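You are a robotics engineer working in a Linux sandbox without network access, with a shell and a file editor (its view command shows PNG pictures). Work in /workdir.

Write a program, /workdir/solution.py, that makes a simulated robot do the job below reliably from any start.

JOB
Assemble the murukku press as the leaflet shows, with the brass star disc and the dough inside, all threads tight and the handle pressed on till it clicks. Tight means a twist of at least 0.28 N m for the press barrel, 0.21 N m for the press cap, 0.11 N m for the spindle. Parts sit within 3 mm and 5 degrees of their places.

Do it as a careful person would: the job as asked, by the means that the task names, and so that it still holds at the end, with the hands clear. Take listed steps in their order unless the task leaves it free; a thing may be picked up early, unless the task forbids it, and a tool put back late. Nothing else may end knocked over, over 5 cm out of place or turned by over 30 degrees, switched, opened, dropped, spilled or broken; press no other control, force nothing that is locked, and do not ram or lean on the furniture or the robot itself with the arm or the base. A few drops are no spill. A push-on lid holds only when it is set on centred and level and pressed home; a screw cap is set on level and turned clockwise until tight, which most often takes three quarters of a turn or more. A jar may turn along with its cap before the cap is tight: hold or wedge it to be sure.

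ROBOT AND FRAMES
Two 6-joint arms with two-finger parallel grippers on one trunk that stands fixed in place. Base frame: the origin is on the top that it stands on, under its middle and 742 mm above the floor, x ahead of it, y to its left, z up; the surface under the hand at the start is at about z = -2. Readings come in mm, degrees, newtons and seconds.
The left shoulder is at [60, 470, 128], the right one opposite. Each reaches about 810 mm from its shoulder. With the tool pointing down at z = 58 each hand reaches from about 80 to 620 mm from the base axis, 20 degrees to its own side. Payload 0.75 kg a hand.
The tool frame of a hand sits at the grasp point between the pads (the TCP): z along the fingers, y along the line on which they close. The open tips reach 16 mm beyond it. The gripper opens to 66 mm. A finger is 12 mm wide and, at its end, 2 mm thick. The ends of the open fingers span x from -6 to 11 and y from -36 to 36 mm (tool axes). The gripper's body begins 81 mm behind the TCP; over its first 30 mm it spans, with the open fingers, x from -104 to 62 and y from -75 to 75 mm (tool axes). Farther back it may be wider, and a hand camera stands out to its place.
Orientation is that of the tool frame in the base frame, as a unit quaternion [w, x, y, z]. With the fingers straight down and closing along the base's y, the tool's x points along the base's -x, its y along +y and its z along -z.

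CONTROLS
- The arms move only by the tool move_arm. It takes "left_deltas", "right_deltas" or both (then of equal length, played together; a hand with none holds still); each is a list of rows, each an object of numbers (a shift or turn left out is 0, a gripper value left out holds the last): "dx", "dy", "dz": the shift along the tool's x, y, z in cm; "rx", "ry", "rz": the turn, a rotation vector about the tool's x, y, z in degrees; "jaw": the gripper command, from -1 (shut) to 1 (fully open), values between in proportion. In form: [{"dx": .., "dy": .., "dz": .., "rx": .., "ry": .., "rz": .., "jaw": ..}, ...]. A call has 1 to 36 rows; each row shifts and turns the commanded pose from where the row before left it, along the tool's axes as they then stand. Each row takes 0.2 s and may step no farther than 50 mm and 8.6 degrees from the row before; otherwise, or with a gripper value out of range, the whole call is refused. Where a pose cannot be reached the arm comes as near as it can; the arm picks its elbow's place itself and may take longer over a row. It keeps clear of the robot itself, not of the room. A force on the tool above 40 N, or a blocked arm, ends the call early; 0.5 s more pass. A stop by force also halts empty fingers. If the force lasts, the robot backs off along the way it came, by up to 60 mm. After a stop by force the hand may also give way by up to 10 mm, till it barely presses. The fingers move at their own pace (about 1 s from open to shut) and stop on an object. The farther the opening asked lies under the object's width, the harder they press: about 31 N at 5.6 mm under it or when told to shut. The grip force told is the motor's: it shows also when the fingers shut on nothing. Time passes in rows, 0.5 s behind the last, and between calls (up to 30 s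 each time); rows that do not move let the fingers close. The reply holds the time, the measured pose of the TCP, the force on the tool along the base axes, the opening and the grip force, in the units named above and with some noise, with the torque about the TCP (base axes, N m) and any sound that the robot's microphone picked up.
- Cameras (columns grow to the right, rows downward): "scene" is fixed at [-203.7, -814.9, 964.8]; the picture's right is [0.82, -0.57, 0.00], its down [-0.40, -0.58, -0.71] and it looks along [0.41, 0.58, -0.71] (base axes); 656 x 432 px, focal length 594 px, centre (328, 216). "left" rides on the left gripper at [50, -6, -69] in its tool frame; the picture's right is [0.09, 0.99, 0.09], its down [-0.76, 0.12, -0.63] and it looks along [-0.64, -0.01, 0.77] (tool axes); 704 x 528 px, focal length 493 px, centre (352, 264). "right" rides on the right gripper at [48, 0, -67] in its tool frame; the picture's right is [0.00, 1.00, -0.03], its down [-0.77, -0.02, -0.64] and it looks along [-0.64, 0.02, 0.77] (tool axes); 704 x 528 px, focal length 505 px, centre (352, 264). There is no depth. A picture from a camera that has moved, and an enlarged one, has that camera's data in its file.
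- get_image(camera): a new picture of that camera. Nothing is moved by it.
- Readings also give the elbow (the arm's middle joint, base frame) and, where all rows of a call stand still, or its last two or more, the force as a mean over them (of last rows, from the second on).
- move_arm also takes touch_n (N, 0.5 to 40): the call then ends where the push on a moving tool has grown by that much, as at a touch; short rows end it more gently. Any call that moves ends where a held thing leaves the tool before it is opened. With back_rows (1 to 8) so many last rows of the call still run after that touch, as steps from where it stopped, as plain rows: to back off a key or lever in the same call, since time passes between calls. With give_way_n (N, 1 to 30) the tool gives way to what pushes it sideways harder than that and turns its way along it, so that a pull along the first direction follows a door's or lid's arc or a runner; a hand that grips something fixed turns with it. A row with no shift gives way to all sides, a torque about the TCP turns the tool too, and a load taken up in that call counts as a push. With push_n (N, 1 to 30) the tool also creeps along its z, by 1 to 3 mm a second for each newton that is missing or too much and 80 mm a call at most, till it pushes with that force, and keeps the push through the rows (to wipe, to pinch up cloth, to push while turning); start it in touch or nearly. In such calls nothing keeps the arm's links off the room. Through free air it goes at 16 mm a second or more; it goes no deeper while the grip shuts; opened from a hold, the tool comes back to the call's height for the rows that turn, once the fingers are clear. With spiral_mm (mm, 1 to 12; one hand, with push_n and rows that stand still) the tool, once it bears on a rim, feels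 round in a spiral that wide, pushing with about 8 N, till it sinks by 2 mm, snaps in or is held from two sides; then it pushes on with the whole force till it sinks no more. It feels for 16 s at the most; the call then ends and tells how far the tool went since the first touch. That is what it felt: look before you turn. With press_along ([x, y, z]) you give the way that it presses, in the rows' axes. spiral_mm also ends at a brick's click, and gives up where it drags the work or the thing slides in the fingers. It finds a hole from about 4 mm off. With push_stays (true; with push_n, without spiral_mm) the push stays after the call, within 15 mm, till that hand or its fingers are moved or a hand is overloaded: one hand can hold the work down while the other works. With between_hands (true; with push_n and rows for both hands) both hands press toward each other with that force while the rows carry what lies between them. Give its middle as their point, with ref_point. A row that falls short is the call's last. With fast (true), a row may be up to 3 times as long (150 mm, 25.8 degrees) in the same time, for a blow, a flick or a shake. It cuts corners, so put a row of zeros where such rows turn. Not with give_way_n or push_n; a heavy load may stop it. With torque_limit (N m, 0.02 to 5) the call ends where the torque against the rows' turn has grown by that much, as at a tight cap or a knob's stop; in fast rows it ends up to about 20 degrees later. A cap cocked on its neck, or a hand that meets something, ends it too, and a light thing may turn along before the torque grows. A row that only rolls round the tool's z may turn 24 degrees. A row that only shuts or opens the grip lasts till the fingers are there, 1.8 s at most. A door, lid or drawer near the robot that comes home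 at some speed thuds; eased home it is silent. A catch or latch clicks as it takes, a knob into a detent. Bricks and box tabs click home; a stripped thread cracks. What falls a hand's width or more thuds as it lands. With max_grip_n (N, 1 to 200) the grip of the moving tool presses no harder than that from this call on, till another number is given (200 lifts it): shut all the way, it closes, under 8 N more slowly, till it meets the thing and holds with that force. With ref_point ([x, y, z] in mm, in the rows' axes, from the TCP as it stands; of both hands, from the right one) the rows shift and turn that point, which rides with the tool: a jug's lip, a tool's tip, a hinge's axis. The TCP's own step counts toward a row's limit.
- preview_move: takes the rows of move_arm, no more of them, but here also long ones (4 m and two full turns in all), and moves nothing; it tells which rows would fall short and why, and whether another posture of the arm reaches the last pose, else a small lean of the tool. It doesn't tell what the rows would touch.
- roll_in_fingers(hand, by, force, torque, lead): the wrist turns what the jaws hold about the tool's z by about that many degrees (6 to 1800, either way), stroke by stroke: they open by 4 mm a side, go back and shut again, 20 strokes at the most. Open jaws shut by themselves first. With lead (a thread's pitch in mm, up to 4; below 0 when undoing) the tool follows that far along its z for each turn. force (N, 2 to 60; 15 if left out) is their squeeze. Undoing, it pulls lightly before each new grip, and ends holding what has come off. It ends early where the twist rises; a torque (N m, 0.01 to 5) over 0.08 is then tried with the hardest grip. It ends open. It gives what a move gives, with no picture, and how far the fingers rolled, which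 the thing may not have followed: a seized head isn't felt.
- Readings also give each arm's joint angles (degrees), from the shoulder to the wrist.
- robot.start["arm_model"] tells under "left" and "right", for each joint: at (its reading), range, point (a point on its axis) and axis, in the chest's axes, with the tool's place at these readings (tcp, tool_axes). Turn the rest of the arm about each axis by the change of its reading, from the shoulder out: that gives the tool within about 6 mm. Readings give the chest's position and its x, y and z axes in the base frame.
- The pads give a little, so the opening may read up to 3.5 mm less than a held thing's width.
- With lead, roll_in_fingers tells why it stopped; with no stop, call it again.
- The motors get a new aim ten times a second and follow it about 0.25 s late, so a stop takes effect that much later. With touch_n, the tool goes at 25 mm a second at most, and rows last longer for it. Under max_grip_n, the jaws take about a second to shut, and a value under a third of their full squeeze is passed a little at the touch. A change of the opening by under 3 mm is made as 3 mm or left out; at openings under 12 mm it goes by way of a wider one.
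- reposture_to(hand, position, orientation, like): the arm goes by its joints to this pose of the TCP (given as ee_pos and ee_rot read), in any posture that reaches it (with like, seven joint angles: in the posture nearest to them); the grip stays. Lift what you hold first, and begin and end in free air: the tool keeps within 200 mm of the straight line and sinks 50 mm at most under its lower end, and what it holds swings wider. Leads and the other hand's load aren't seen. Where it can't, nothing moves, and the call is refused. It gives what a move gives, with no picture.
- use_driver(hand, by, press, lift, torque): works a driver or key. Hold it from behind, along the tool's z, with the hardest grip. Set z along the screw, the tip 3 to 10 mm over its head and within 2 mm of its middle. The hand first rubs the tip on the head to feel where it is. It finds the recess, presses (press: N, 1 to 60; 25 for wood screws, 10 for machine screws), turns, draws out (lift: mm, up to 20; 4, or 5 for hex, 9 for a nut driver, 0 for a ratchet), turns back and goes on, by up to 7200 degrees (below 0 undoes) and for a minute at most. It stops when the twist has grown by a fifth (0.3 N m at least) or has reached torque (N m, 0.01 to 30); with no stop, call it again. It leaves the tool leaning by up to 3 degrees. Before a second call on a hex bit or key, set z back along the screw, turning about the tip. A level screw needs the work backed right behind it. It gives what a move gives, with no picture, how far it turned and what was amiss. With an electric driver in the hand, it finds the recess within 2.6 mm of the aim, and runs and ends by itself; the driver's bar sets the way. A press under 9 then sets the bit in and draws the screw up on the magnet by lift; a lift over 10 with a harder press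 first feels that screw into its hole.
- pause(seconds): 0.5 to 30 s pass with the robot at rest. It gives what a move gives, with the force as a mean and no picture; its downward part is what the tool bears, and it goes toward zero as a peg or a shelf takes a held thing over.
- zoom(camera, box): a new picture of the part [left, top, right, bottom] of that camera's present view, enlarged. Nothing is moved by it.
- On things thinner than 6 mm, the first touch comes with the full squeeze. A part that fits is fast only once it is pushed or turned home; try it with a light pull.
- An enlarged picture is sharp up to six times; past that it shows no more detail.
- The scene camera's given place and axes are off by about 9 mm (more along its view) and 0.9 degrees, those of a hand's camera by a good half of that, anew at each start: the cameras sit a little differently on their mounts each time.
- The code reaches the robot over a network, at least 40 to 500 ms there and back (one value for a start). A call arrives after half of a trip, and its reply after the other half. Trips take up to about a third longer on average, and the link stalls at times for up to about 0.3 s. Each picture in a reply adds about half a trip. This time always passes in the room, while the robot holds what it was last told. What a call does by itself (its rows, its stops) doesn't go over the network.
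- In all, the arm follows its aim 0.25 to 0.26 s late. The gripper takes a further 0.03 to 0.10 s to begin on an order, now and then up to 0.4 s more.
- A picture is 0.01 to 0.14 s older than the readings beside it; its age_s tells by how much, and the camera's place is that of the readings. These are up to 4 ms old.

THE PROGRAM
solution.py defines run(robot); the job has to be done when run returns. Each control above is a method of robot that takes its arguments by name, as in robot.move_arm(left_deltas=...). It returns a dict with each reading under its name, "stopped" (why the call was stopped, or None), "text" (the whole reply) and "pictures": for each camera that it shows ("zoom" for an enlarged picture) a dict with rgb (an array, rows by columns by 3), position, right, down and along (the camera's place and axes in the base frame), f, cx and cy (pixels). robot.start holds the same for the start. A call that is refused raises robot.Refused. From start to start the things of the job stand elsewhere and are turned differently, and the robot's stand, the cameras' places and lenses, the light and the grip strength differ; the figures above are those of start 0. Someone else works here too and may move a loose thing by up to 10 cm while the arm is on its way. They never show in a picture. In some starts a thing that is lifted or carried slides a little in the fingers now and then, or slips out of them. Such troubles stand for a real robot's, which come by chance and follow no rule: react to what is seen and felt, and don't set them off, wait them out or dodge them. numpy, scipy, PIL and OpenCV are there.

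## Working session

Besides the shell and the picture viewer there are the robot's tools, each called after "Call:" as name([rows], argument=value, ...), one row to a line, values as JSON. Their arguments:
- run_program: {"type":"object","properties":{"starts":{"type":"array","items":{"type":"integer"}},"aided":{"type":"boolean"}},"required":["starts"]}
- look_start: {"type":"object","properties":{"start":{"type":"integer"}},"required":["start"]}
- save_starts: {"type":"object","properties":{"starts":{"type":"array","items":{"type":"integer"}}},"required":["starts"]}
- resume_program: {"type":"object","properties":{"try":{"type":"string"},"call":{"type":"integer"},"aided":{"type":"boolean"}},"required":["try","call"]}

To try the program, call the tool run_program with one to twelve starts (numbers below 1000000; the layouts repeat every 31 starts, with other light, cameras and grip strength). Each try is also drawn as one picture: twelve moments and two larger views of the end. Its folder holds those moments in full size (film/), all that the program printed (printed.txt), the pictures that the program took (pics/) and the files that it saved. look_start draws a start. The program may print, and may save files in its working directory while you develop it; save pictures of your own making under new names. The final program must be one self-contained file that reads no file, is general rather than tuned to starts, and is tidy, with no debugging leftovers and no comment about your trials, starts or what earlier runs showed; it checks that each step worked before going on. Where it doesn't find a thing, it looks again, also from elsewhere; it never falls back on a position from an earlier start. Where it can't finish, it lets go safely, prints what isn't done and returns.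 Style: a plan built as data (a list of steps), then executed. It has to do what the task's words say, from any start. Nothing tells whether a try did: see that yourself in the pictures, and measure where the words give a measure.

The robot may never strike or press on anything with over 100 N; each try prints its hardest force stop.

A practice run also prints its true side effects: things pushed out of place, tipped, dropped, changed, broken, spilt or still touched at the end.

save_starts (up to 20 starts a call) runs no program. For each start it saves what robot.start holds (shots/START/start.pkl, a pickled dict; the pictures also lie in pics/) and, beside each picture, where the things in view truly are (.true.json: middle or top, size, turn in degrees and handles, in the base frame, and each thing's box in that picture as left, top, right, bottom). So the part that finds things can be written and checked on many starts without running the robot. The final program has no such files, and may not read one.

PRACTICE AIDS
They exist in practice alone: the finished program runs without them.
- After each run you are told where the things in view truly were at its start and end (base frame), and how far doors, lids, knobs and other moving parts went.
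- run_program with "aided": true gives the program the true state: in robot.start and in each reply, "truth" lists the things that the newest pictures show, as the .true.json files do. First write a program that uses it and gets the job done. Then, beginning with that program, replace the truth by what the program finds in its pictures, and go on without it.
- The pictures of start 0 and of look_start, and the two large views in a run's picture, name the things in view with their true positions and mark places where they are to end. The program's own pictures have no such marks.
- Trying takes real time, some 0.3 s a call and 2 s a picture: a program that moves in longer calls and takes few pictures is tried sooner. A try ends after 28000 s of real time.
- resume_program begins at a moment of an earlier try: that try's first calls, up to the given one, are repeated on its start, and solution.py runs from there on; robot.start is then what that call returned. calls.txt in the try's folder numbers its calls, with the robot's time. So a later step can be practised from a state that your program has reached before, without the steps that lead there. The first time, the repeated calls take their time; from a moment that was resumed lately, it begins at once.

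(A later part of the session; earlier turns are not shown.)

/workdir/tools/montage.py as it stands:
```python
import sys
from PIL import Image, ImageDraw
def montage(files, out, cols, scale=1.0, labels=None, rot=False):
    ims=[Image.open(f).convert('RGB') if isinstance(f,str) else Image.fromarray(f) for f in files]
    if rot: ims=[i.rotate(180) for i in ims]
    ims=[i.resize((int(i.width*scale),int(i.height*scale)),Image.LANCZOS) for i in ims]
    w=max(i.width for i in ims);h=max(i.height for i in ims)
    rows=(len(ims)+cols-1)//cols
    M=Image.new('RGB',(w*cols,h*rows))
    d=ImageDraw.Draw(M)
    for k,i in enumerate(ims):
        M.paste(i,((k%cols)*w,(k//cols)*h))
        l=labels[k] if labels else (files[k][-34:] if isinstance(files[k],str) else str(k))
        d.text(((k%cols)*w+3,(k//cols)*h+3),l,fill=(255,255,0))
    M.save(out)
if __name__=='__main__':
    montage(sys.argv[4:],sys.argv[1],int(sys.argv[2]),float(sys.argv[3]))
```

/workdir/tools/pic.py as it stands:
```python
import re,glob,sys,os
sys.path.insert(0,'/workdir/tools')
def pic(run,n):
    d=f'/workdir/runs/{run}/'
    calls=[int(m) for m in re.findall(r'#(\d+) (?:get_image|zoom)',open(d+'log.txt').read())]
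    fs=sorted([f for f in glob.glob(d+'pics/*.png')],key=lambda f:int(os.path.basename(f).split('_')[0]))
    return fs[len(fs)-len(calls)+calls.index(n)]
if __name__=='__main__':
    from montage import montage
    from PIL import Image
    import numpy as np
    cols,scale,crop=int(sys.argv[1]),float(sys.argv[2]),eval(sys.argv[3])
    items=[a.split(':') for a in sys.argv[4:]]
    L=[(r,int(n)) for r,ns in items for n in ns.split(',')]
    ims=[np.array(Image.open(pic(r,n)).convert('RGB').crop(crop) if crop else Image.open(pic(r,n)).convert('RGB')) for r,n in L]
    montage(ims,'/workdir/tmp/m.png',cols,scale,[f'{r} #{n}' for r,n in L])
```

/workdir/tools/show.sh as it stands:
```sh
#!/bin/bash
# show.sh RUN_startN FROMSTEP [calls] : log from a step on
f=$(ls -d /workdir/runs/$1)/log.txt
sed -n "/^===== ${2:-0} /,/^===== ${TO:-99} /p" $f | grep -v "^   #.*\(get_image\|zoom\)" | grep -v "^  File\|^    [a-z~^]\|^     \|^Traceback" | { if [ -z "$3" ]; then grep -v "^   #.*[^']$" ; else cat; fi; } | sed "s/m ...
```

```bash
cd /workdir; W=150 TO=6 tools/show.sh 056_start57 5 | grep -v "checkpoint" | head -40; echo -----; W=150 tools/show.sh 056_start60 9 | head -32
```

```text
===== 5 put the dough into the barrel
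 seen tripod:0.77/0.7 barrel:0.95/0.9 | cost 288.3 s .922 table -2.9 new [] 1.6s
 seen dough:0.90/1.0 | cost 297.0 s .923 table -3.2 new [] .5s
 settled 1 calls, miss [0.63 .23 -1.5 -.06 -.1 .13]
 settled 5 calls, miss [-.55 .22 -.15 .31 .17 -.59]
 LOAD dough foot [18.96 -.83 52.73] lean [-24.59 .82] moved [-.51 .79 1.36] q .71 .79 85 vs truth (([-6.06, .78, .13]), 1)
 seen barrel:0.98/0.8 | cost 298.0 s .923 table -3.3 new [] .8s
 LOAD dough foot [31.55 -.82 48.62] lean [-44.67 -1.34] moved [12.58 .02 -4.11] q .27 .76 85 vs truth (([-9.68, .29, -.85]), 11)
 settled 2 calls, miss [-.15 .02 5.51 -.01 -.3 -. ]
 LOAD dough foot [31.55 -.82 48.62] lean [-44.67 -1.34] moved [0. . .] q .28 .53 85 vs truth (([-9.75, -1.06, 3.7 ]), 26)
 DRIFT [0.71 -1.88] [0.71] offset [-.86 1.91 5.51]
 settled 4 calls, miss [-.1 .01 4.56 .3 .4 .27]
 LOAD dough foot [31.55 -.82 48.62] lean [-44.67 -1.34] moved [0. . .] q .19 .46 85 vs truth (([-9.63, -.11, 2.76]), 25)
 DRIFT [0.25 -.06] [0.93] offset [0.36 -1.81 4.56]
 settled 1 calls, miss [-.35 .05 6.48 -.06 .01 .07]
 LOAD dough foot [31.55 -.82 48.62] lean [-44.67 -1.34] moved [0. . .] q .21 .46 85 vs truth (([-9.54, -.06, 2.68]), 26)
 DRIFT [0.24 -.15] [0.91] offset [-.34 .15 6.48]
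 DIP 14.5 [0.72 .26 -14.61]
 MOVED dough roll [180.0, -75.0, 151.0] [177.0, -73.0, 151.0] 40
 seen | cost 298.0 s .923 table -3.3 new [] 1.1s
 MISSED dough 335
 seen dough:0.91/0.3 | cost 301.8 s .923 table -3.2 new [] 2.4s
 seen | cost 301.8 s .923 table -3.2 new [] 1.0s
 MISSED dough 340
 seen | cost 301.8 s .923 table -3.2 new [] 3.4s
 MISSED dough 343
 seen | cost 301.8 s .923 table -3.2 new [] 3.4s
 MISSED dough 345
 seen | cost 301.8 s .923 table -3.2 new [] 2.9s
 MISSED dough 347
 seen | cost 301.8 s .923 table -3.2 new [] 1.6s
 MISSED dough 349
 MOVED dough roll [179.0, -73.0, 151.0] [174.0, -75.0, 151.0] 37
 seen | cost 301.8 s .923 table -3.2 new [] 2.1s
 MISSED dough 351
 MOVED dough roll [174.0, -76.0, 150.0] [-246.0, -472.0, -723.0] 90
 MOVED dough roll [-246.0, -472.0, -723.0] [-239.0, -488.0, -723.0] 90
 seen | cost 301.8 s .923 table -3.2 new [] 1.5s
 MISSED dough 353
 seen barrel:0.89/0.7 | cost 305.5 s .923 table -3.2 new [] 1.2s
-----
===== 9 set the spindle into the cap
 seen spindle:0.86/1.0 | cost 214.4 s 1.062 table -4.0 new ['spindle'] 2.1s
 seen spindle:0.79/1.0 | cost 222.6 s 1.062 table -4.0 new ['spindle'] 2.2s
 seen | cost 222.6 s 1.062 table -4.0 new [] 1.6s
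 MISSED spindle 374
== checkpoint miss 374 real 813 s
 seen spindle:0.79/1.0 handle:0.89/0.9 | cost 228.9 s 1.062 table -3.9 new ['spindle'] 2.6s
 seen spindle:0.86/1.0 | cost 236.2 s 1.062 table -3.9 new ['spindle'] 1.2s
!! set the spindle into the cap: the spindle has been moved
 seen spindle:0.77/1.0 | cost 242.6 s 1.062 table -3.9 new ['spindle'] 2.3s
 seen | cost 242.6 s 1.062 table -3.9 new [] 1.7s
 MISSED spindle 389
== checkpoint miss 389 real 846 s
 seen spindle:0.85/1.0 handle:0.91/0.9 | cost 256.4 s 1.062 table -4.0 new ['spindle'] 2.6s
 seen spindle:0.92/1.0 | cost 261.3 s 1.062 table -4.0 new ['spindle'] 1.3s
 seen spindle:0.81/1.0 | cost 286.0 s 1.062 table -4.0 new ['spindle'] 2.3s
!! set the spindle into the cap: the spindle has been moved
 seen spindle:0.82/1.0 | cost 286.0 s 1.062 table -4.0 new ['spindle'] 2.1s
 seen spindle:0.93/1.0 | cost 294.7 s 1.062 table -4.0 new ['spindle'] 1.6s
 seen spindle:0.85/1.0 handle:0.88/0.8 | cost 356.7 s 1.061 table -3.8 new ['spindle'] 2.9s
 seen spindle:0.80/1.0 handle:0.87/1.0 | cost 369.0 s 1.061 table -3.8 new ['spindle'] 2.8s
 settled 0 calls, miss [0.13 -.73 -. -.1 .26 .07]
 settled 2 calls, miss [-.02 .43 -.18 .05 .19 .41]
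!! set the spindle into the cap: the fingers have missed the spindle
 seen spindle:0.78/1.0 | cost 371.4 s 1.061 table -3.8 new ['spindle'] 2.1s
 seen spindle:1.00/1.0 | cost 378.0 s 1.061 table -3.7 new ['spindle'] 1.7s
 seen spindle:0.86/1.0 | cost 379.5 s 1.061 table -3.8 new ['spindle'] 1.6s
 seen spindle:0.78/1.0 | cost 382.9 s 1.061 table -3.8 new ['spindle'] 2.5s
 settled 0 calls, miss [-1.07 -.35 -. -. -.03 .27]
 settled 2 calls, miss [0.01 -.31 -.42 .17 .34 .36]
!! set the spindle into the cap: the fingers have missed the spindle
 seen spindle:0.86/1.0 | cost 389.0 s 1.061 table -3.8 new ['spindle'] 2.2s
```

```bash
cd /workdir && cat src/c_vision.py
```

```text
# -------------------------------------------------------------------- vision

OPPONENT = np.array([[1 / 3, 1 / 3, 1 / 3], [0.8, 0, -0.8], [-0.4, 0.8, -0.4]], np.float32)
COLOURS = {                      # ranges of hue (degrees) and saturation
    "brass": ((15, 62), (0.42, 1.0)),
    "dough": ((12, 70), (0.15, 0.66)),
    "steel": ((0, 360), (0.0, 0.28)),
    "any": ((0, 360), (0.0, 1.0)),
}
GOOD_FIT, SURE_FIT = 0.76, 0.85  # share of a part's edges that a picture has to show


def sample(image, uv, border=cv2.BORDER_CONSTANT, method=cv2.INTER_LINEAR):
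    uv = uv.astype(np.float32)
    return cv2.remap(image, uv[..., 0], uv[..., 1], method, borderMode=border)


class Picture:
    """A camera picture with the best present estimate of the camera's pose."""

    def __init__(self, data):
        self.rgb = np.ascontiguousarray(data["rgb"], np.uint8)
        self.f = float(data["f"])
        self.centre = np.array([data["cx"], data["cy"]], float) - 0.5
        self.camera = pose_from_axes(data["position"], [data["right"], data["down"], data["along"]])
        self.blocked = np.zeros(self.rgb.shape[:2], np.uint8)
        self._edge_maps = {}

    @cached_property
    def channels(self):
        return cv2.GaussianBlur(self.rgb.astype(np.float32), (0, 0), 0.8) @ OPPONENT.T

    @cached_property
    def hsv(self):
        return cv2.cvtColor(cv2.blur(self.rgb, (3, 3)).astype(np.float32) / 255, cv2.COLOR_RGB2HSV)

    @cached_property
    def noise(self):
        step = self.channels[::3, 2::3][:, :200] - self.channels[::3, :-2:3][:, :200]
        return max(0.4, float(np.median(np.linalg.norm(step, axis=2))) / 2)

    def shed(self):
        """Free the memory of what was derived from the pixels."""
        self._edge_maps = {}
        for name in ("channels", "hsv"):
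            vars(self).pop(name, None)

    @property
    def eye(self):
        return self.camera[:3, 3]

    def project(self, points):
        local = (points - self.eye) @ self.camera[:3, :3]
        return self.centre + self.f * local[..., :2] / np.maximum(local[..., 2:], 1)

    def project_edges(self, points, tangents):
        uv = self.project(points)
        along = unit(self.project(points + 0.1 * tangents) - uv)
        return uv, np.c_[along[:, 1], -along[:, 0]]

    def pixels_per_mm(self, point):
        return self.f / max(20.0, (point - self.eye) @ self.camera[:3, 2])

    def edge_gradient(self, points, normals):
        """Pixels that each edge moves along its normal per mm that its point moves."""
        local = (points - self.eye) @ self.camera[:3, :3]
        rate = np.c_[normals, -(normals * local[:, :2]).sum(1) / local[:, 2]]
        return self.f / local[:, 2:] * rate @ self.camera[:3, :3].T

    def shows(self, uv):
        rows, columns = self.blocked.shape
        ok = np.all((uv > 4) & (uv < (columns - 5, rows - 5)), axis=-1)
        ok[ok] = self.blocked[uv[ok][:, 1].astype(int), uv[ok][:, 0].astype(int)] == 0
        return ok

    def block(self, points):
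        """Ignore the pixels behind the convex hull of these points."""
        hull = cv2.convexHull(self.project(points).clip(-20000, 20000).astype(np.int32))
        cv2.fillConvexPoly(self.blocked, hull, 1)
        cv2.polylines(self.blocked, [hull], True, 1, int(self.f / 50))

    def agreement(self, uv, normals, blur):
        """How well edges with these normals fit the picture at uv, from -1 to 1."""
        if blur not in self._edge_maps:
            gx = cv2.Sobel(self.channels, cv2.CV_32F, 1, 0) / 8
            gy = cv2.Sobel(self.channels, cv2.CV_32F, 0, 1) / 8
            weight = (self.blocked == 0) / ((gx * gx + gy * gy).sum(2) + (5 * self.noise) ** 2)
            doubled = np.dstack([(gx * gx - gy * gy).sum(2) * weight, 2 * (gx * gy).sum(2) * weight])
            self._edge_maps[blur] = cv2.GaussianBlur(doubled.astype(np.float32), (0, 0), blur)
        x, y = normals.T
        found = sample(self._edge_maps[blur], uv)
        return found[..., 0] * (x * x - y * y) + found[..., 1] * 2 * x * y

    def nearest_edges(self, uv, normals, reach):
        """Offset along each normal to the likeliest edge, and whether there is one."""
        steps = np.arange(-reach - 1, reach + 1.01, 0.5)
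        across = uv[:, None] + steps[None, :, None] * normals[:, None]
        along = np.c_[-normals[:, 1], normals[:, 0]][:, None]
        strips = [sample(self.channels, across + shift * along, cv2.BORDER_REPLICATE, cv2.INTER_CUBIC)
                  for shift in (-1.5, 0, 1.5)]
        profile = sum(strips) / 3
        slope = np.linalg.norm(profile[:, 2:] - profile[:, :-2], axis=2)
        sideways = np.linalg.norm(strips[2] - strips[0], axis=2)[:, 2:-2] / 3
        before, here, after = slope[:, :-2], slope[:, 1:-1], slope[:, 2:]
        peak = (here >= before) & (here > after) & (here > 2.5 * self.noise) & (here > 1.8 * sideways)
        merit = peak * np.sqrt(here) * np.exp(-0.5 * (steps[2:-2] / (0.7 * reach)) ** 2)
        best = np.arange(len(uv)), merit.argmax(1)
        bend = np.minimum(before[best] - 2 * here[best] + after[best], -1e-6)
        found = merit[best] > 0
        offset = steps[2:-2][best[1]] + 0.25 * (before[best] - after[best]) / bend
        return np.where(found, offset, 0.0), found

    def has_colour(self, uv, colour):
        hue, saturation, value = np.moveaxis(sample(self.hsv, uv, method=cv2.INTER_NEAREST), -1, 0)
        hues, saturations = COLOURS[colour]
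        return ((hue >= hues[0]) & (hue <= hues[1]) & (value > 0.1 * (colour != "any"))
                & (saturation >= saturations[0]) & (saturation <= saturations[1]))


@dataclass(eq=False)
class Sighting:
    """An outline fitted to a picture."""
    picture: Picture
    pose: np.ndarray
    points: np.ndarray      # on the model, at scale 1
    uv: np.ndarray
    normals: np.ndarray
    weights: np.ndarray
    quality: float          # share of the edges in view that were found
    in_view: float          # share of the outline that is in view; a long one counts as whole sooner
    exposed: float          # the share that is not hidden


def fit_outline(picture, outline, guess, scale, spread, reaches, hidden=None):
    """Fit a pose to the picture's edges; spread is how far it may be from guess."""
    T = guess
    prior = 1 / np.square(spread)
    for reach in reaches:
        points, tangents = outline(apply(inverse(T), picture.eye) / scale)
        placed = apply(T, scale * points)
        uv, normals = picture.project_edges(placed, tangents @ T[:3, :3].T)
        exposed = ~hidden(placed) if hidden else np.ones(len(placed), bool)
        seen = picture.shows(uv) & exposed
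        if seen.sum() < 16:
            return None
        points, uv, normals = points[seen], uv[seen], normals[seen]
        offset, found = picture.nearest_edges(uv, normals, reach)
        uv = uv + offset[:, None] * normals
        slack = max(0.5, reach / 4)
        for _ in range(3):
            placed = apply(T, scale * points)
            miss = ((uv - picture.project(placed)) * normals).sum(1)
            weights = found / (1 + (miss / slack) ** 2) / (2 * slack) ** 2
            rate = picture.edge_gradient(placed, normals)
            jacobian = np.c_[rate, np.cross(placed - T[:3, 3], rate) * RAD]
            T = nudged(T, np.linalg.solve(jacobian.T @ (jacobian * weights[:, None]) + np.diag(prior),
                                          jacobian.T @ (weights * miss) + prior * difference(guess, T)))
    quality = float(np.mean(found & (abs(miss) < 2 * slack)))
    shares = np.minimum([seen.sum(), exposed.sum()], 200) / min(len(seen), 200)
    return Sighting(picture, T, points, uv, normals, weights, quality, *shares)


def fit_part(picture, part, guess, scale, spread, hidden=None, within=4.0):
    """Fit a part that lies within so many mm of guess, at any turn about its axis."""
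    density = picture.pixels_per_mm(apply(guess, scale * part.height * UP))
    fine = max(2.0, 0.7 * density)
    reaches = [max(fine, share * within * density) for share in (1, 0.75, 0.5, 0.3, 0, 0)]
    if part.period:
        rough = fit_outline(picture, lambda eye: part.outline(eye, True), guess, scale, spread,
                            reaches[:4], hidden)
        if rough is None:
            return None

        def merit(T):
            points, tangents = part.outline(apply(inverse(T), picture.eye) / scale)
            uv, normals = picture.project_edges(apply(T, scale * points), tangents @ T[:3, :3].T)
            return picture.agreement(uv[None], normals, 1.5).mean()

        guess = max((rough.pose @ spun(a) for a in np.arange(-part.period / 2, part.period / 2, 3)), key=merit)
        reaches = reaches[1:]
    return fit_outline(picture, part.outline, guess, scale, spread, reaches, hidden)


def likely_places(picture, part, guess, scale, radius, count, hidden):
    """Level shifts of guess, within radius, at which the picture resembles the part."""
    tile = min(radius, 30.0)
    tiles = np.arange(-np.ceil((radius - tile) / 60), np.ceil((radius - tile) / 60) + 1) * 60
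    patch = scale * np.array([part.patch[0] * toward(a) + part.patch[1] * UP for a in range(0, 360, 30)])
    places = []
    for x, y in product(tiles, tiles):
        T = pose((x, y, 0)) @ guess
        top = apply(T, scale * part.height * UP)
        density = picture.pixels_per_mm(top)
        margin = (tile + (part.radius if count == 1 else 0)) * density
        uv = picture.project(top)
        if np.any(uv < -margin) or np.any(uv > np.array(picture.blocked.shape[::-1]) + margin):
            continue
        blur = 1.5 if density < 2.5 else 3.0
        steps = np.arange(-tile, tile + 0.01, max(0.6, 1.4 * blur / density))
        shifts = np.stack(np.meshgrid(steps, steps, [0.0]), -1).reshape(-1, 1, 3)
        uv = picture.project(apply(T, patch) + shifts)
        in_view = picture.shows(uv)
        coloured = (picture.has_colour(uv, part.colour) & in_view).sum(1)
        shifts = shifts[coloured >= np.maximum(3, 0.7 * in_view.sum(1))]
        if not len(shifts):
            continue
        points, tangents = part.outline(apply(inverse(T), picture.eye) / scale, True)
        points, tangents = apply(T, scale * points), tangents @ T[:3, :3].T
        normals = picture.project_edges(points, tangents)[1]
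        merit = picture.agreement(picture.project(points + shifts), normals, blur)
        merit = (merit * ~hidden(points)).mean(1)
        places.append((merit.max(), pose(shifts[merit.argmax(), 0]) @ T))
    chosen = []
    for _, T in sorted(places, key=lambda place: -place[0]):
        if len(chosen) < count and all(flat_distance(T[:3, 3], other[:3, 3]) > 8 for other in chosen):
            chosen.append(T)
    return chosen


def fit_camera_mount(pictures, told_mount, opening):
    """The camera's pose in the tool frame, from the fingers; they alone stay sharp in a blend of pictures."""
    picture = copy(pictures[0])
    picture.rgb = np.mean([other.rgb for other in pictures], axis=0).astype(np.uint8)
    picture.camera, picture.blocked = told_mount, np.zeros_like(picture.blocked)
    picture.shed()
    points, tangents = finger_outline(opening)
    normals = picture.project_edges(points, tangents)[1]
    sideways = np.arange(-14, 14.1, 1.0)
    shifts = np.stack(np.meshgrid(sideways, sideways, np.arange(-24, 24.1, 2.0)), -1).reshape(-1, 1, 3)
    shifts = shifts @ told_mount[:3, :3].T
    merit = picture.agreement(picture.project(points + shifts), normals, 3.0).sum(1)
    fit = fit_outline(picture, lambda eye: (points, tangents), pose(shifts[merit.argmax(), 0]), 1.0,
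                      (10, 10, 10, 0.5, 0.5, 0.5), (12, 6, 3, 2, 2))
    return inverse(fit.pose) @ told_mount if fit else told_mount
```

```bash
cd /workdir && sed -n 1,195p src/b_shapes.py
```

```text
# -------------------------------------------------------------------- shapes
# A solid gives the edges that it shows to an eye, as (points, tangents), and
# tells which points it hides from that eye.

SKIN = 0.05


def segment(a, b, count):
    along = (np.arange(count)[:, None] + 0.8) / (count + 0.6)
    return a + along * (b - a), np.tile(unit(b - a), (count, 1))


def rounded(points, one, other, fillet, eye):
    """Where a rounded edge between faces with these normals shows, and if it is a silhouette."""
    facing_one = ((eye - points) * one).sum(1, keepdims=True)
    facing_other = ((eye - points) * other).sum(1, keepdims=True)
    silhouette = facing_one * facing_other < 0
    normal = np.where(silhouette, abs(facing_other) * one + abs(facing_one) * other, one + other)
    return points + fillet * (unit(normal) - one - other), silhouette[:, 0]


class Tube:
    """Upright tube. shows: o/O outer rim below/above, i/I inner rim, s sides."""

    def __init__(self, inner, outer, bottom, top, shows, fillet=0.0, at=(0, 0, 0)):
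        self.inner, self.outer, self.bottom, self.top = inner, outer, bottom, top
        self.shows, self.fillet, self.at = shows, fillet, np.array(at, float)

    def edges(self, eye):
        rims = {"o": (self.outer, self.bottom), "O": (self.outer, self.top),
                "i": (self.inner, self.bottom), "I": (self.inner, self.top)}
        for key, (radius, z) in rims.items():
            if key in self.shows:
                count = 64 if radius > 16 else 28
                angle = (np.arange(count) + 0.5) * 2 * np.pi / count
                out = np.c_[np.cos(angle), np.sin(angle), np.zeros(count)]
                points, tangents = self.at + radius * out + z * UP, np.cross(UP, out)
                if self.fillet and key in "oO":
                    points, silhouette = rounded(points, out, UP if key == "O" else -UP, self.fillet, eye)
                    sharp = silhouette | (self.fillet < 1)
                    points, tangents = points[sharp], tangents[sharp]
                yield points, tangents
        if "s" in self.shows:
            half = np.arccos(min(1, self.outer / (flat_distance(eye, self.at) + 1e-9))) / RAD
            count = 12 if self.top - self.bottom > 24 else 5
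            for side in (half, -half):
                foot = self.at + self.outer * toward(bearing(eye - self.at) + side)
                yield segment(foot + self.bottom * UP, foot + self.top * UP, count)

    def hides(self, points, eye):
        start, ray = points - self.at, eye - points
        rise = np.where(abs(ray[:, 2]) < 1e-9, 1e-9, ray[:, 2])
        skin = SKIN + 0.3 * self.fillet
        a = (self.bottom + skin - start[:, 2]) / rise
        b = (self.top - skin - start[:, 2]) / rise
        enter, leave = np.minimum(a, b).clip(0), np.maximum(a, b).clip(None, 1)
        start, ray = start[:, :2], ray[:, :2]
        nearest = np.clip(-(start * ray).sum(1) / ((ray ** 2).sum(1) + 1e-9), enter, leave)
        radius = [np.linalg.norm(start + t[:, None] * ray, axis=1) for t in (nearest, enter, leave)]
        return ((enter < leave) & (radius[0] < self.outer - skin)
                & (np.maximum(radius[1], radius[2]) > self.inner + SKIN))


class Prism:
    """Upright regular prism with a corner at the given bearing."""

    def __init__(self, sides, radius, bottom, top, corner):
        angles = corner + np.arange(sides) * 360 / sides
        self.corners = np.array([radius * toward(a) for a in angles])
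        self.bottom, self.top = bottom * UP, top * UP
        self.normals = np.array([toward(a + 180 / sides) for a in angles] + [UP, -UP])
        self.levels = np.r_[[radius * np.cos(np.pi / sides)] * sides, top, -bottom]

    def edges(self, eye):
        for a, b in zip(self.corners, np.roll(self.corners, 1, 0)):
            yield segment(a + self.top, b + self.top, 5)
            yield segment(a + self.bottom, b + self.bottom, 5)
            yield segment(a + self.bottom, a + self.top, 3)

    def hides(self, points, eye):
        rate = (eye - points) @ self.normals.T
        t = (self.levels - SKIN - points @ self.normals.T) / np.where(abs(rate) < 1e-9, 1e-9, rate)
        return np.where(rate < 0, t, 0).max(1).clip(0) < np.where(rate >= 0, t, 1).min(1).clip(None, 1)


class Rod:
    """Round bar between two points."""

    def __init__(self, a, b, radius):
        self.a, self.b, self.radius = np.array(a, float), np.array(b, float), radius

    def edges(self, eye):
        side = self.radius * unit(np.cross(self.b - self.a, eye - self.a))
        yield segment(self.a + side, self.b + side, 6)
        yield segment(self.a - side, self.b - side, 6)

    def hides(self, points, eye):
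        ray = unit(eye - points)[:, None]
        centres = np.linspace(self.a, self.b, 10)[None] - points[:, None]
        ahead = (centres * ray).sum(2, keepdims=True).clip(0)
        return np.linalg.norm(centres - ahead * ray, axis=2).min(1) < self.radius - 0.2


class Block:
    """Box with rounded edges."""

    def __init__(self, centre, half, fillet):
        self.centre, self.half, self.fillet = np.array(centre, float), np.array(half, float), fillet
        self.normals = np.r_[np.eye(3), -np.eye(3)]
        self.levels = np.tile(self.half, 2) - 0.3 * fillet + self.normals @ self.centre

    def edges(self, eye):
        for axis, first, second in product(range(3), (1, -1), (1, -1)):
            along, one, other = np.roll(np.eye(3), -axis, 0) * [[1], [first], [second]]
            middle, reach = self.centre + (one + other) * self.half, along * (self.half - self.fillet)
            points, tangents = segment(middle - reach, middle + reach, int(reach.sum() / 2) + 2)
            points, silhouette = rounded(points, one, other, self.fillet, eye)
            yield points[silhouette], tangents[silhouette]

    hides = Prism.hides


class Star:
    """Outline of a six-pointed opening."""

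    def __init__(self, centre, outer, inner, point):
        self.corners = np.array([centre + (inner if k % 2 else outer) * toward(point + 30 * k)
                                 for k in range(12)])

    def edges(self, eye):
        following = np.roll(self.corners, 1, 0)
        yield (self.corners + following) / 2, unit(following - self.corners)

    def hides(self, points, eye):
        return np.zeros(len(points), bool)


@dataclass(eq=False)
class Part:
    """A thing at scale 1, with its origin under its middle."""
    name: str
    round_solids: list
    other_solids: list
    period: float       # it looks the same after this turn; 0 if it is round
    radius: float
    height: float
    rest: float         # height above the table at which it is laid out
    colour: str
    patch: tuple        # radius and height of a circle on it that has this colour
    warp: np.ndarray = field(default_factory=lambda: np.eye(3))

    @cached_property
    def cloud(self):
        """Points all round the part, about 8 mm apart."""
        points = np.concatenate([points for solid in self.round_solids + self.other_solids
                                 for a in range(20, 360, 90) for points, _ in solid.edges(500 * (toward(a) + UP))])
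        points = np.r_[[[0, 0, 0], [0, 0, self.height]], points]
        return points[np.unique(np.round(points / (8, 8, 4)), axis=0, return_index=True)[1]]

    def outline(self, eye, only_round=False):
        eye = np.linalg.solve(self.warp, eye)
        solids = self.round_solids + ([] if only_round else self.other_solids)
        edges = [edge for solid in solids for edge in solid.edges(eye)]
        points, tangents = (np.concatenate(column) for column in zip(*edges))
        seen = ~self.hides(points, eye)
        seen &= abs((unit(eye - points) * tangents).sum(1)) < 0.985
        return points[seen] @ self.warp.T, tangents[seen] @ self.warp.T

    def hides(self, points, eye):
        return np.any([s.hides(points, eye) for s in self.round_solids + self.other_solids], axis=0)


LEGS = (90, 210, 330)
FOOT_CIRCLE, FOOT_RADIUS = 72.1, 10.7

TRIPOD = Part(
    "tripod", [Tube(28.85, 36.05, 61.0, 76.5, "oOI"), Tube(20.95, 28.85, 61.0, 65.25, "iI")],
    [solid for leg in LEGS for solid in (
        Tube(0, FOOT_RADIUS, 0, 7.1, "O", 0.6, FOOT_CIRCLE * toward(leg)),
        Rod(39.7 * toward(leg) + 62.2 * UP, 54.8 * toward(leg) + 55.6 * UP, 4.75),
        Rod(60.3 * toward(leg) + 47 * UP, 70.9 * toward(leg) + 12 * UP, 4.75))],
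    120, 36.0, 76.5, 0.0, "brass", (32.5, 76.5))
DISC = Part(
    "star disc", [Tube(0, 27.5, 0, 2.8, "O")],
    [Star(11.5 * toward(a) + 2.8 * UP, 6.8, 3.25, 0) for a in (0, 120, 240)],
    120, 27.5, 2.8, 12.2, "brass", (23.0, 2.8))
BARREL = Part(
    "barrel", [Tube(24.8, 27.95, 0, 85.2, "oOI"), Tube(24.8, 27.5, 10, 75, "s")], [],
    0, 28.0, 85.2, 4.0, "brass", (26.3, 85.2))
DOUGH = Part(
    "dough", [Tube(0, 21.5, 0, 55, "oOs", 4.8), Tube(0, 18.5, 55, 58.0, "O")], [],
    0, 21.5, 58.0, 4.0, "dough", (12.0, 57.5))
PISTON = Part(
    "piston", [Tube(0, 24.2, 0, 7.1, "oO"), Tube(0, 8.9, 7.1, 21.9, "oOs")], [],
    0, 24.2, 24.0, 4.0, "brass", (17.0, 7.1))
```

```bash
cd /workdir && sed -n 206,260p src/b_shapes.py; ls runs/056_start60 | grep ov_ | tail -32 | tr '\n' ' '; echo; ls runs/056_start57 | grep "ov_03" | head -8 | tr '\n' ' '; cat > tools/ov.py <<'EOF'
import sys,glob
sys.path.insert(0,'/workdir/tools')
from montage import montage
from PIL import Image
import numpy as np
cols,scale,crop=int(sys.argv[1]),float(sys.argv[2]),eval(sys.argv[3])
L=[(r,int(n)) for a in sys.argv[4:] for r,ns in [a.split(':')] for n in ns.split(',')]
montage([np.array(Image.open(glob.glob(f'/workdir/runs/{r}/ov_{n:04d}_*.jpg')[0]).convert('RGB').crop(crop)) for r,n in L],'/workdir/tmp/m.png',cols,scale,[f'{r} {n}' for r,n in L])
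EOF
```

```text
    [Block((33.1 * end, 0, 8.65), (22.7, 7.7, 8.65), 4.3) for end in (1, -1)],
    180, 56.0, 18.0, 4.0, "brass", (6.0, 17.5))
PARTS = (TRIPOD, DISC, BARREL, DOUGH, PISTON, CAP, SPINDLE, HANDLE)
AS_HELD = {     # what shows of these parts from close by, in the fingers
    SPINDLE: replace(SPINDLE, round_solids=[Tube(0, 4.85, 0, 35, "os"), *SPINDLE.round_solids]),
    HANDLE: replace(HANDLE, round_solids=[Tube(0, 10.8, 0, 17.5, "O", 1.7)], period=0),
}

FINGERTIP = np.array([3.2, 0.0, 16.0])      # middle of the fingers' ends, tool frame
FULL_OPENING = 66.0


def finger_section(opening, side, back):
    """Corners of a finger's cross-section so far behind its end, in the tool frame."""
    far, near = -5.0 - 0.361 * back, 5.05 + 0.196 * back
    inner, outer = -0.09 + 0.101 * back, 1.51 + 0.453 * back
    return FINGERTIP + [[x, side * (opening / 2 + y), -back]
                        for x, y in ((far, inner), (near, inner), (near, outer), (far, outer))]


def finger_outline(opening):
    edges = []
    for side in (1, -1):
        end, root = finger_section(opening, side, 0), finger_section(opening, side, 36)
        edges += [segment(end[0], end[1], 10), segment(end[1], end[2], 2),
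                  segment(end[0], root[0], 14), segment(end[2], root[2], 14)]
    return tuple(np.concatenate(column) for column in zip(*edges))


def hand_cloud(opening):
    """Points on the underside of the fingers, the camera and the gripper's body, in the tool frame."""
    fingers = [finger_section(opening, side, back) for side in (1, -1) for back in range(0, 97, 12)]
    camera = product(np.linspace(25, 80, 4), np.linspace(-31, 31, 4), [-44])
    body = product(np.linspace(-104, 62, 9), np.linspace(-75, 75, 8), [-81])
    return np.concatenate([*fingers, list(camera), list(body)])


ov_0265_obs.jpg ov_0275_obs.jpg ov_0288_obs.jpg ov_0313_btw.jpg ov_0332_btw.jpg ov_0351_btw.jpg ov_0365_obs.jpg ov_0368_obs.jpg ov_0371_obs.jpg ov_0374_obs.jpg ov_0377_obs.jpg ov_0380_obs.jpg ov_0386_obs.jpg ov_0389_obs.jpg ov_0392_obs.jpg ov_0395_obs.jpg ov_0398_obs.jpg ov_0404_obs.jpg ov_0407_obs.jpg ov_0410_obs.jpg ov_0413_obs.jpg ov_0423_obs.jpg ov_0426_obs.jpg ov_0429_obs.jpg ov_0432_obs.jpg ov_0442_obs.jpg ov_0445_obs.jpg ov_0448_obs.jpg ov_0451_obs.jpg ov_0454_obs.jpg ov_0463_obs.jpg ov_0466_obs.jpg 
ov_0312_obs.jpg ov_0335_obs.jpg ov_0338_obs.jpg ov_0340_obs.jpg ov_0343_obs.jpg ov_0345_obs.jpg ov_0347_obs.jpg ov_0349_obs.jpg 
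```

```bash
cd /workdir && python tools/ov.py 3 0.75 "(0,0,704,400)" 056_start60:368,371,374,380,426,429; cp tmp/m.png tmp/m1.png; grep -n "get_image" runs/056_start57/log.txt | sed -n '/#30[0-9]\|#3[1-3][0-9]/p' | awk '{print $2}' | tr '\n' ' '
```

```text
#300 #312 #314 #318 #324 #327 #335 #338 
```

View /workdir/tmp/m1.png

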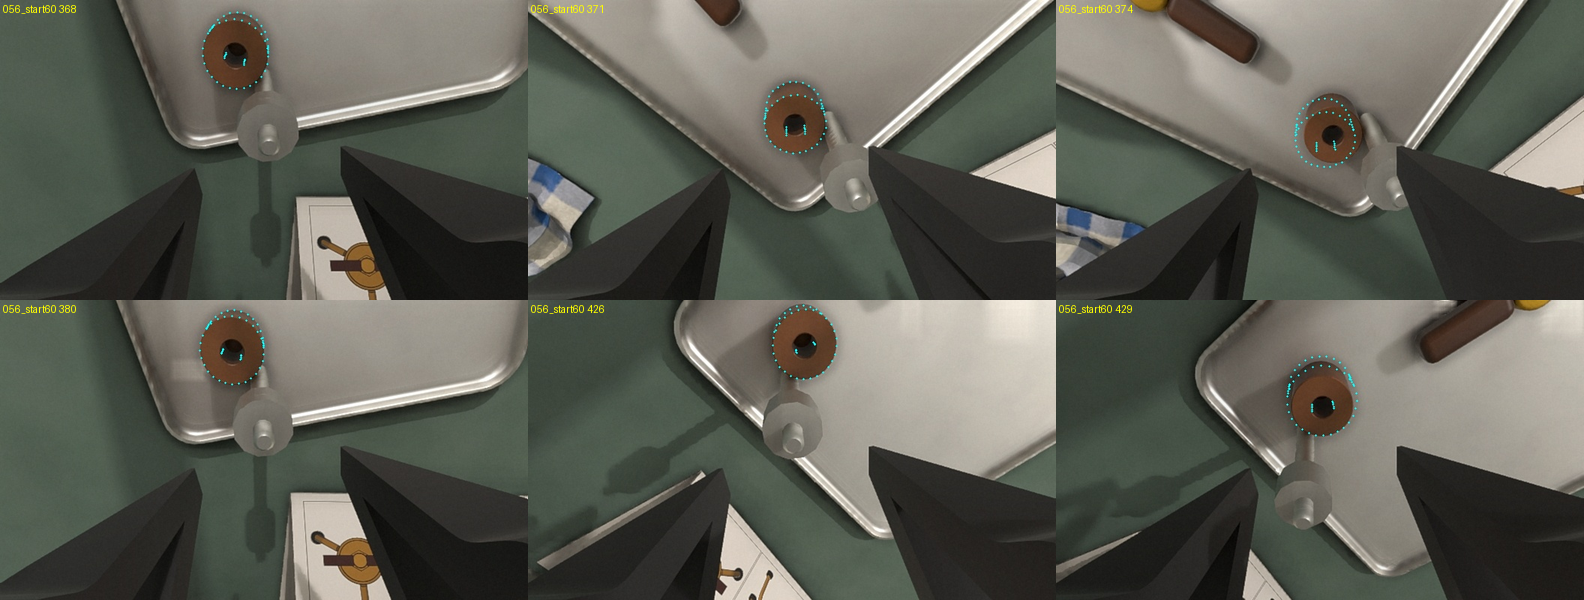

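```bash
cd /workdir && python tools/pic.py 3 0.7 None 056_start57:312,314,318,324,335,338; for d in runs/049_* runs/050_* runs/051_* runs/056_*; do echo "$(basename $d | sed 's/_start/_/') $(grep 'LOAD dough' $d/log.txt | sed 's/  */ /g; s/\[ /[/g; s/.*foot \[\([^ ]*\) [^ ]* \([^] ]*\) *\] lean \[\([^ ]*\) .* q \([^ ]*\) \([^ ]*\) .*, \([0-9]*\))/\1,\2,\3 q\4-\5 t\6/; s/\.[0-9]*,/,/g; s/\.[0-9]* q/ q/; s/0\././g' | tr '\n' '|' | cut -c1-150)"; done
```

```text
049_0 17,51,-25 q.9-.91 t2|17,51,-25 q.9-.9 t1|17,51,-25 q.91-.91 t0|
049_13 24,52,-26 q.93-.94 t1|24,52,-26 q.93-.93 t1|24,52,-26 q.94-.94 t0|24,52,-26 q.94-.94 t0|
049_2 21,53,-25 q.93-.93 t1|21,53,-25 q.92-.92 t3|21,53,-25 q.91-.91 t0|
049_20 25,56,-26 q.93-.94 t1|25,55,-26 q.9-.9 t6|25,55,-26 q.94-.94 t0|
049_26 22,51,-26 q.6-.93 t2|22,51,-26 q.93-.93 t1|22,51,-26 q.92-.92 t0|
049_27 23,55,-25 q.94-.95 t1|23,55,-25 q.94-.94 t3|23,55,-25 q.91-.91 t0|
049_28 22,55,-25 q.91-.91 t1|22,55,-25 q.92-.92 t6|23,55,-25 q.94-.94 t0|
049_29 22,56,-25 q.9-.9 t1|22,57,-25 q.84-.91 t4|22,56,-25 q.87-.87 t1|
049_30 26,57,-25 q.93-.93 t2|26,57,-26 q.95-.95 t4|26,57,-25 q.9-.9 t0|
049_32 26,57,-25 q.96-.96 t1|26,57,-25 q.95-.95 t6|26,57,-25 q.92-.92 t0|
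049_4 23,56,-25 q.78-.93 t2|23,56,-25 q.88-.88 t3|23,56,-25 q.9-.9 t0|
049_9 21,52,-25 q.93-.94 t1|21,52,-25 q.94-.94 t1|21,52,-25 q.94-.94 t0|
050_13 22,53,-26 q.95-.95 t2|22,53,-26 q.95-.95 t1|22,53,-26 q.96-.96 t0|
050_2 20,53,-25 q.94-.94 t0|21,53,-25 q.91-.91 t2|21,53,-25 q.92-.92 t1|
050_20 20,55,-25 q.88-.88 t1|21,55,-25 q.9-.9 t5|21,55,-25 q.91-.93 t0|
050_26 24,54,-25 q.93-.93 t1|24,54,-25 q.96-.96 t4|24,54,-25 q.96-.96 t0|
050_30 25,57,-25 q.88-.88 t2|25,57,-25 q.91-.91 t5|26,57,-25 q.89-.89 t0|
050_33 22,53,-26 q.93-.93 t1|22,53,-26 q.91-.91 t0|22,53,-26 q.92-.92 t1|
050_34 21,53,-25 q.95-.95 t2|22,53,-25 q.86-.86 t1|22,53,-26 q.9-.92 t0|
050_35 23,56,-25 q.95-.95 t2|21,57,-23 q.93-.93 t13|14,60,-15 q.45-.93 t16|11,60,-12 q.88-.91 t17|13,60,-14 q.96-.98 t2|13,62,-14 q.46-.95 t0|13,62,-14 q.91-
050_36 21,55,-25 q.91-.91 t1|21,55,-25 q.92-.92 t3|21,55,-25 q.92-.95 t0|
050_37 22,56,-25 q.76-.92 t1|22,56,-26 q.89-.92 t1|22,56,-26 q.93-.93 t0|
050_38 21,54,-25 q.91-.91 t2|21,53,-25 q.83-.84 t2|21,53,-25 q.87-.87 t0|
050_4 21,56,-25 q.91-.92 t2|21,56,-25 q.9-.91 t2|21,56,-25 q.88-.9 t0|
051_39 20,52,-25 q.82-.84 t2|20,52,-25 q.86-.86 t1|20,52,-25 q.82-.83 t0|
051_40 21,53,-25 q.92-.92 t1|21,53,-25 q.95-.95 t1|21,53,-25 q.95-.95 t0|
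051_41 21,52,-25 q.91-.92 t2|20,52,-25 q.92-.92 t1|21,52,-25 q.91-.91 t0|
051_42 23,56,-25 q.96-.96 t1|23,56,-25 q.96-.96 t6|23,56,-25 q.92-.96 t0|24,56,-25 q.92-.93 t0|
051_43 21,55,-25 q.95-.95 t1|21,55,-25 q.92-.92 t1|21,55,-25 q.91-.92 t1|
051_44 22,52,-26 q.9-.91 t2|22,52,-26 q.92-.93 t1|22,51,-26 q.92-.92 t0|
051_45 25,56,-25 q.54-.93 t1|25,56,-25 q.91-.91 t5|25,56,-25 q.95-.97 t0|
051_46 20,52,-25 q.94-.95 t2|21,52,-25 q.94-.94 t0|21,52,-25 q.93-.93 t0|
051_47 21,55,-25 q.92-.92 t1|21,55,-25 q.88-.88 t2|21,55,-25 q.89-.89 t0|
051_48 23,55,-25 q.9-.9 t0|23,55,-25 q.88-.88 t2|23,55,-25 q.9-.93 t0|
051_49 22,51,-26 q.78-.89 t1|23,51,-26 q.9-.9 t1|23,51,-26 q.95-.95 t0|
051_50 23,56,-26 q.46-.9 t1|23,55,-26 q.88-.89 t0|23,55,-26 q.86-.86 t0|
056_52 24,59,-26 q.97-.97 t1|24,59,-26 q.94-.96 t3|24,59,-26 q.98-.99 t0|
056_53 23,55,-25 q.9-.91 t1|23,55,-25 q.97-.97 t5|23,55,-25 q.96-.96 t0|
056_57 18,52,-24 q.71-.79 t1|31,48,-44 q.27-.76 t11|31,48,-44 q.28-.53 t26|31,48,-44 q.19-.46 t25|31,48,-44 q.21-.46 t26|
056_60 25,57,-25 q.95-.95 t1|25,57,-25 q.95-.95 t5|25,56,-25 q.95-.95 t0|
056_61 22,56,-25 q.88-.88 t1|22,56,-26 q.91-.92 t4|23,55,-26 q.9-.9 t0|
```

View /workdir/tmp/m.png

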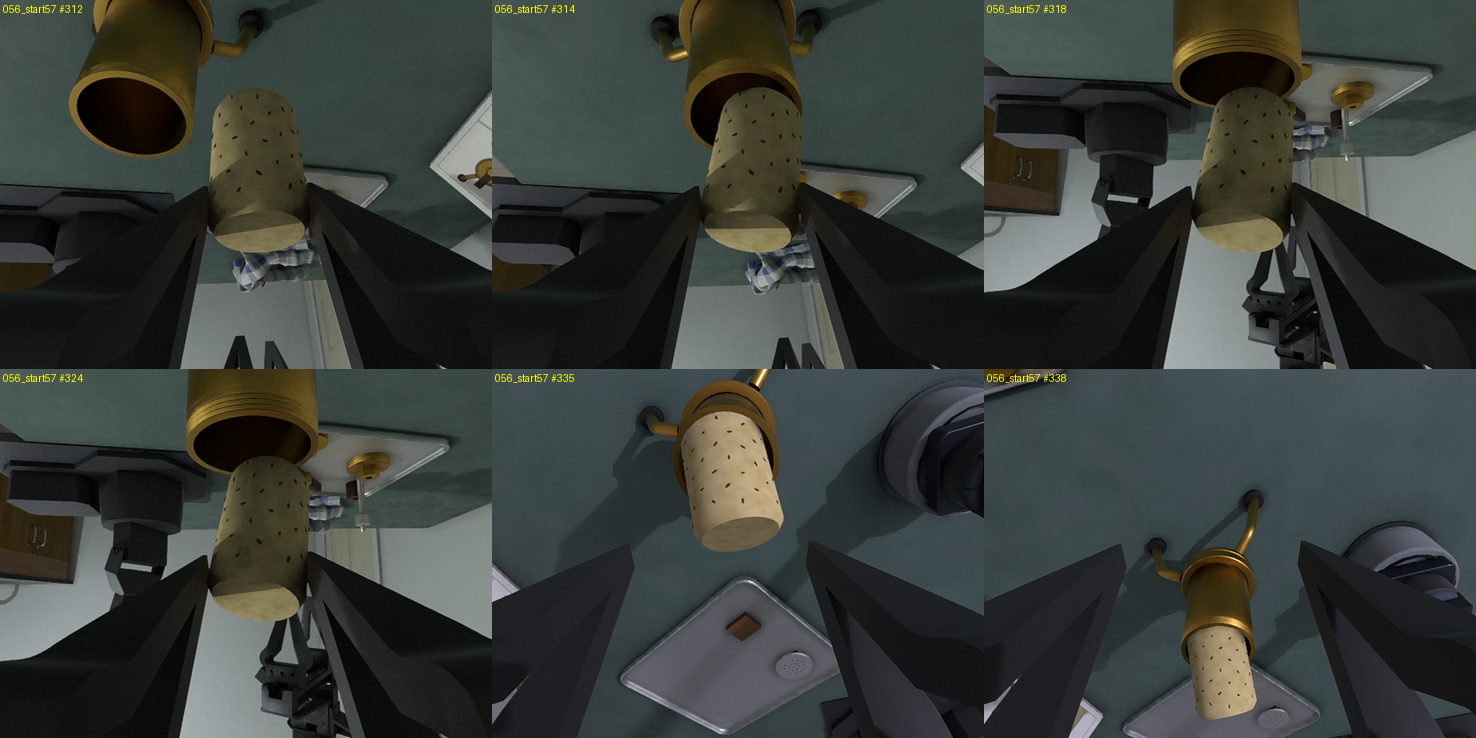

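```bash
cd /workdir && cat tools/slips.py; python tools/slips.py 05 | cut -c1-170 | tail -40; cat tools/ck.py; sed -n 30,110p src/a_head.py | grep -A3 "^def \(pointing_down\|heading_of\|tilt_of\|spun\|nudged\)"
```

```text
import re,glob,sys,os
# every drop during a carry, by step
rows={}
for d in sorted(glob.glob('runs/0[3-9][0-9]_*')+glob.glob('runs/1[0-9][0-9]_*')):
    if not os.path.exists(d+'/log.txt'): continue
    if len(sys.argv)>1 and not any(os.path.basename(d).startswith(a) for a in sys.argv[1:]): continue
    step=None; ev=[]; steps=[]
    for l in open(d+'/log.txt'):
        m=re.match(r'===== (\d+) ',l)
        if m: step=int(m[1]); steps.append(step)
        if l.startswith('!!') and 'left the tool' in l:
            ev.append((step,int(re.search(r'row (\d+)',l)[1])))
    if steps and steps[0]==0 and len(steps)>2 or ev: print(os.path.basename(d),f'steps {steps[0]}-{steps[-1]}' if steps else '',ev)
050_start13 steps 0-13 []
050_start2 steps 0-13 []
050_start20 steps 0-13 []
050_start26 steps 0-13 []
050_start30 steps 0-13 [(3, 16)]
050_start33 steps 0-13 []
050_start34 steps 0-13 []
050_start35 steps 0-13 [(6, 6)]
050_start36 steps 0-13 []
050_start37 steps 0-13 []
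050_start38 steps 0-13 [(2, 12)]
050_start4 steps 0-13 []
051_start39 steps 0-13 [(1, 10)]
051_start40 steps 0-13 []
051_start41 steps 0-13 []
051_start42 steps 0-13 [(5, 6)]
051_start43 steps 0-13 []
051_start44 steps 0-6 [(6, 13)]
051_start45 steps 0-13 [(3, 20), (6, 7), (11, 10), (11, 13)]
051_start46 steps 0-13 []
051_start47 steps 0-13 []
051_start48 steps 0-10 []
051_start49 steps 0-13 []
051_start50 steps 0-13 []
056_start52 steps 0-13 []
056_start53 steps 0-13 []
056_start57 steps 0-5 []
056_start60 steps 0-9 []
056_start61 steps 0-13 [(2, 9)]
exec(open('/workdir/tools/lib.py').read())
def load(f):
    f=glob.glob('/workdir/runs/'+f)[0]
    st=re.search(r'start(\d+)',f)[1]; g=f'/workdir/shots/{st}/start.pkl'; FAKE=type('R',(),dict(start=pickle.load(open(g,'rb')) if os.path.exists(g) else None))
    def im(g): return cv2.imread(g if os.path.exists(g) and g.startswith('/workdir/runs') else os.path.join(os.path.dirname(f),os.path.basename(g)),-1)
    class U(pickle.Unpickler):
        def persistent_load(s, i): return FAKE if i[0]=='robot' else im(i[1]) if i[0]=='image' else globals()[i[1]] if i[0]=='class' else next(p for p in PARTS if p.name==i[1])
    return U(open(f,'rb')).load()[1]
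def nudged(T, step):
    """T shifted by step[:3] and turned about its own origin by step[3:]."""
    out = pose(turn=step[3:]) @ T
    out[:3, 3] = T[:3, 3] + step[:3]
--
def spun(degrees):
    return pose(turn=(0, 0, degrees))


def pointing_down(at, heading):
    """Tool pose with the fingers down and the camera looking along heading."""
    return pose(at, (0, 0, heading)) @ pose(turn=(0, 180, 0))

--
def heading_of(tool):
    return bearing(-tool[:3, 0])


--
def tilt_of(T):
    return np.arccos(np.clip(T[2, 2], -1, 1)) / RAD
```

```bash
cd /workdir && grep get_image runs/055_start60/calls.txt | awk '{print $1}' | tr '\n' ' ' | cut -d' ' -f95-125; ls runs/055_start60/pics | grep png | sort -n | tail -n +4 | sed 's/_.*//' | tr '\n' ' ' | cut -d' ' -f95-125; sed -n '/^===== 11/,/^===== 12/p' runs/056_start53/log.txt | grep get_image | awk '{print $1}' | tr '\n' ' '
```

```text
494 497 499 507 509 514 517 521 523 526 552 571 590 600 604 606 614 616 620 627 637 645 653 663 671 679 690 699 706 708 711
538 541 543 552 554 559 562 566 568 572 598 618 637 647 652 654 662 664 668 675 686 694 702 712 720 729 740 749 756 758 761
#598 #600 #608 #610 #614 #620 
```

```bash
cd /workdir && python tools/pic.py 3 0.7 None 056_start53:608,610,614; cp tmp/m.png tmp/m1.png; python tools/raw.py 3 0.7 055_start60:662,664,668; python -c "
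import cv2,numpy as np
cv2.imwrite('tmp/m.png',np.vstack([cv2.imread('tmp/m1.png'),cv2.imread('tmp/m.png')]))"; W=150 TO=12 tools/show.sh 056_start53 11
```

```text
===== 11 set the handle on the spindle
 seen handle:0.91/0.9 | cost 214.7 s 1.058 table -1.1 new [] .7s
 settled 1 calls, miss [-.3 -.07 -2.39 .31 -.15 .05]
 settled 1 calls, miss [-.29 .31 .16 .07 .23 -.16]
 LOAD handle foot [2.97 -.08 18.07] lean [0.24 .64] moved [0.05 .27 -1.12] q 1.0 1.0 2 vs truth (([-.66, .1 , 1.76]), 3)
 seen cap:0.87/0.7 spindle:0.80/1.0 | cost 214.7 s 1.058 table -1.1 new [] 1.6s
 LOAD handle foot [3.55 -.02 17.41] lean [-.18 .85] moved [0.58 .06 -.66] q 1.0 1.0 2 vs truth (([-1.23, -.62, 2.23]), 2)
 settled 2 calls, miss [-.96 -2.13 6.13 -.57 .2 .11]
 LOAD handle foot [3.66 -.05 17.3 ] lean [-.22 1.03] moved [0.1 -.04 -.11] q 1.0 1.0 2 vs truth (([-1.2 , -.7 , .02]), 1)
 DRIFT [0. .] [0] offset [-.94 -2.24 6.24]
 DIP 11.2 [1.07 2.89 -10.1 ]
 seen handle:0.96/0.9 | cost 216.6 s 1.058 table -1.1 new [] .9s
 INSPECT handle proud 1.54 tilt 1.7 [142.3 -88.39 250.57] moved [-.44 .16] vs truth (([-1.44, -.44, -.43]), 0) tripod yaw -124.0
== checkpoint s11 620 real 1410 s
===== 12 press the handle on till it clicks
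```

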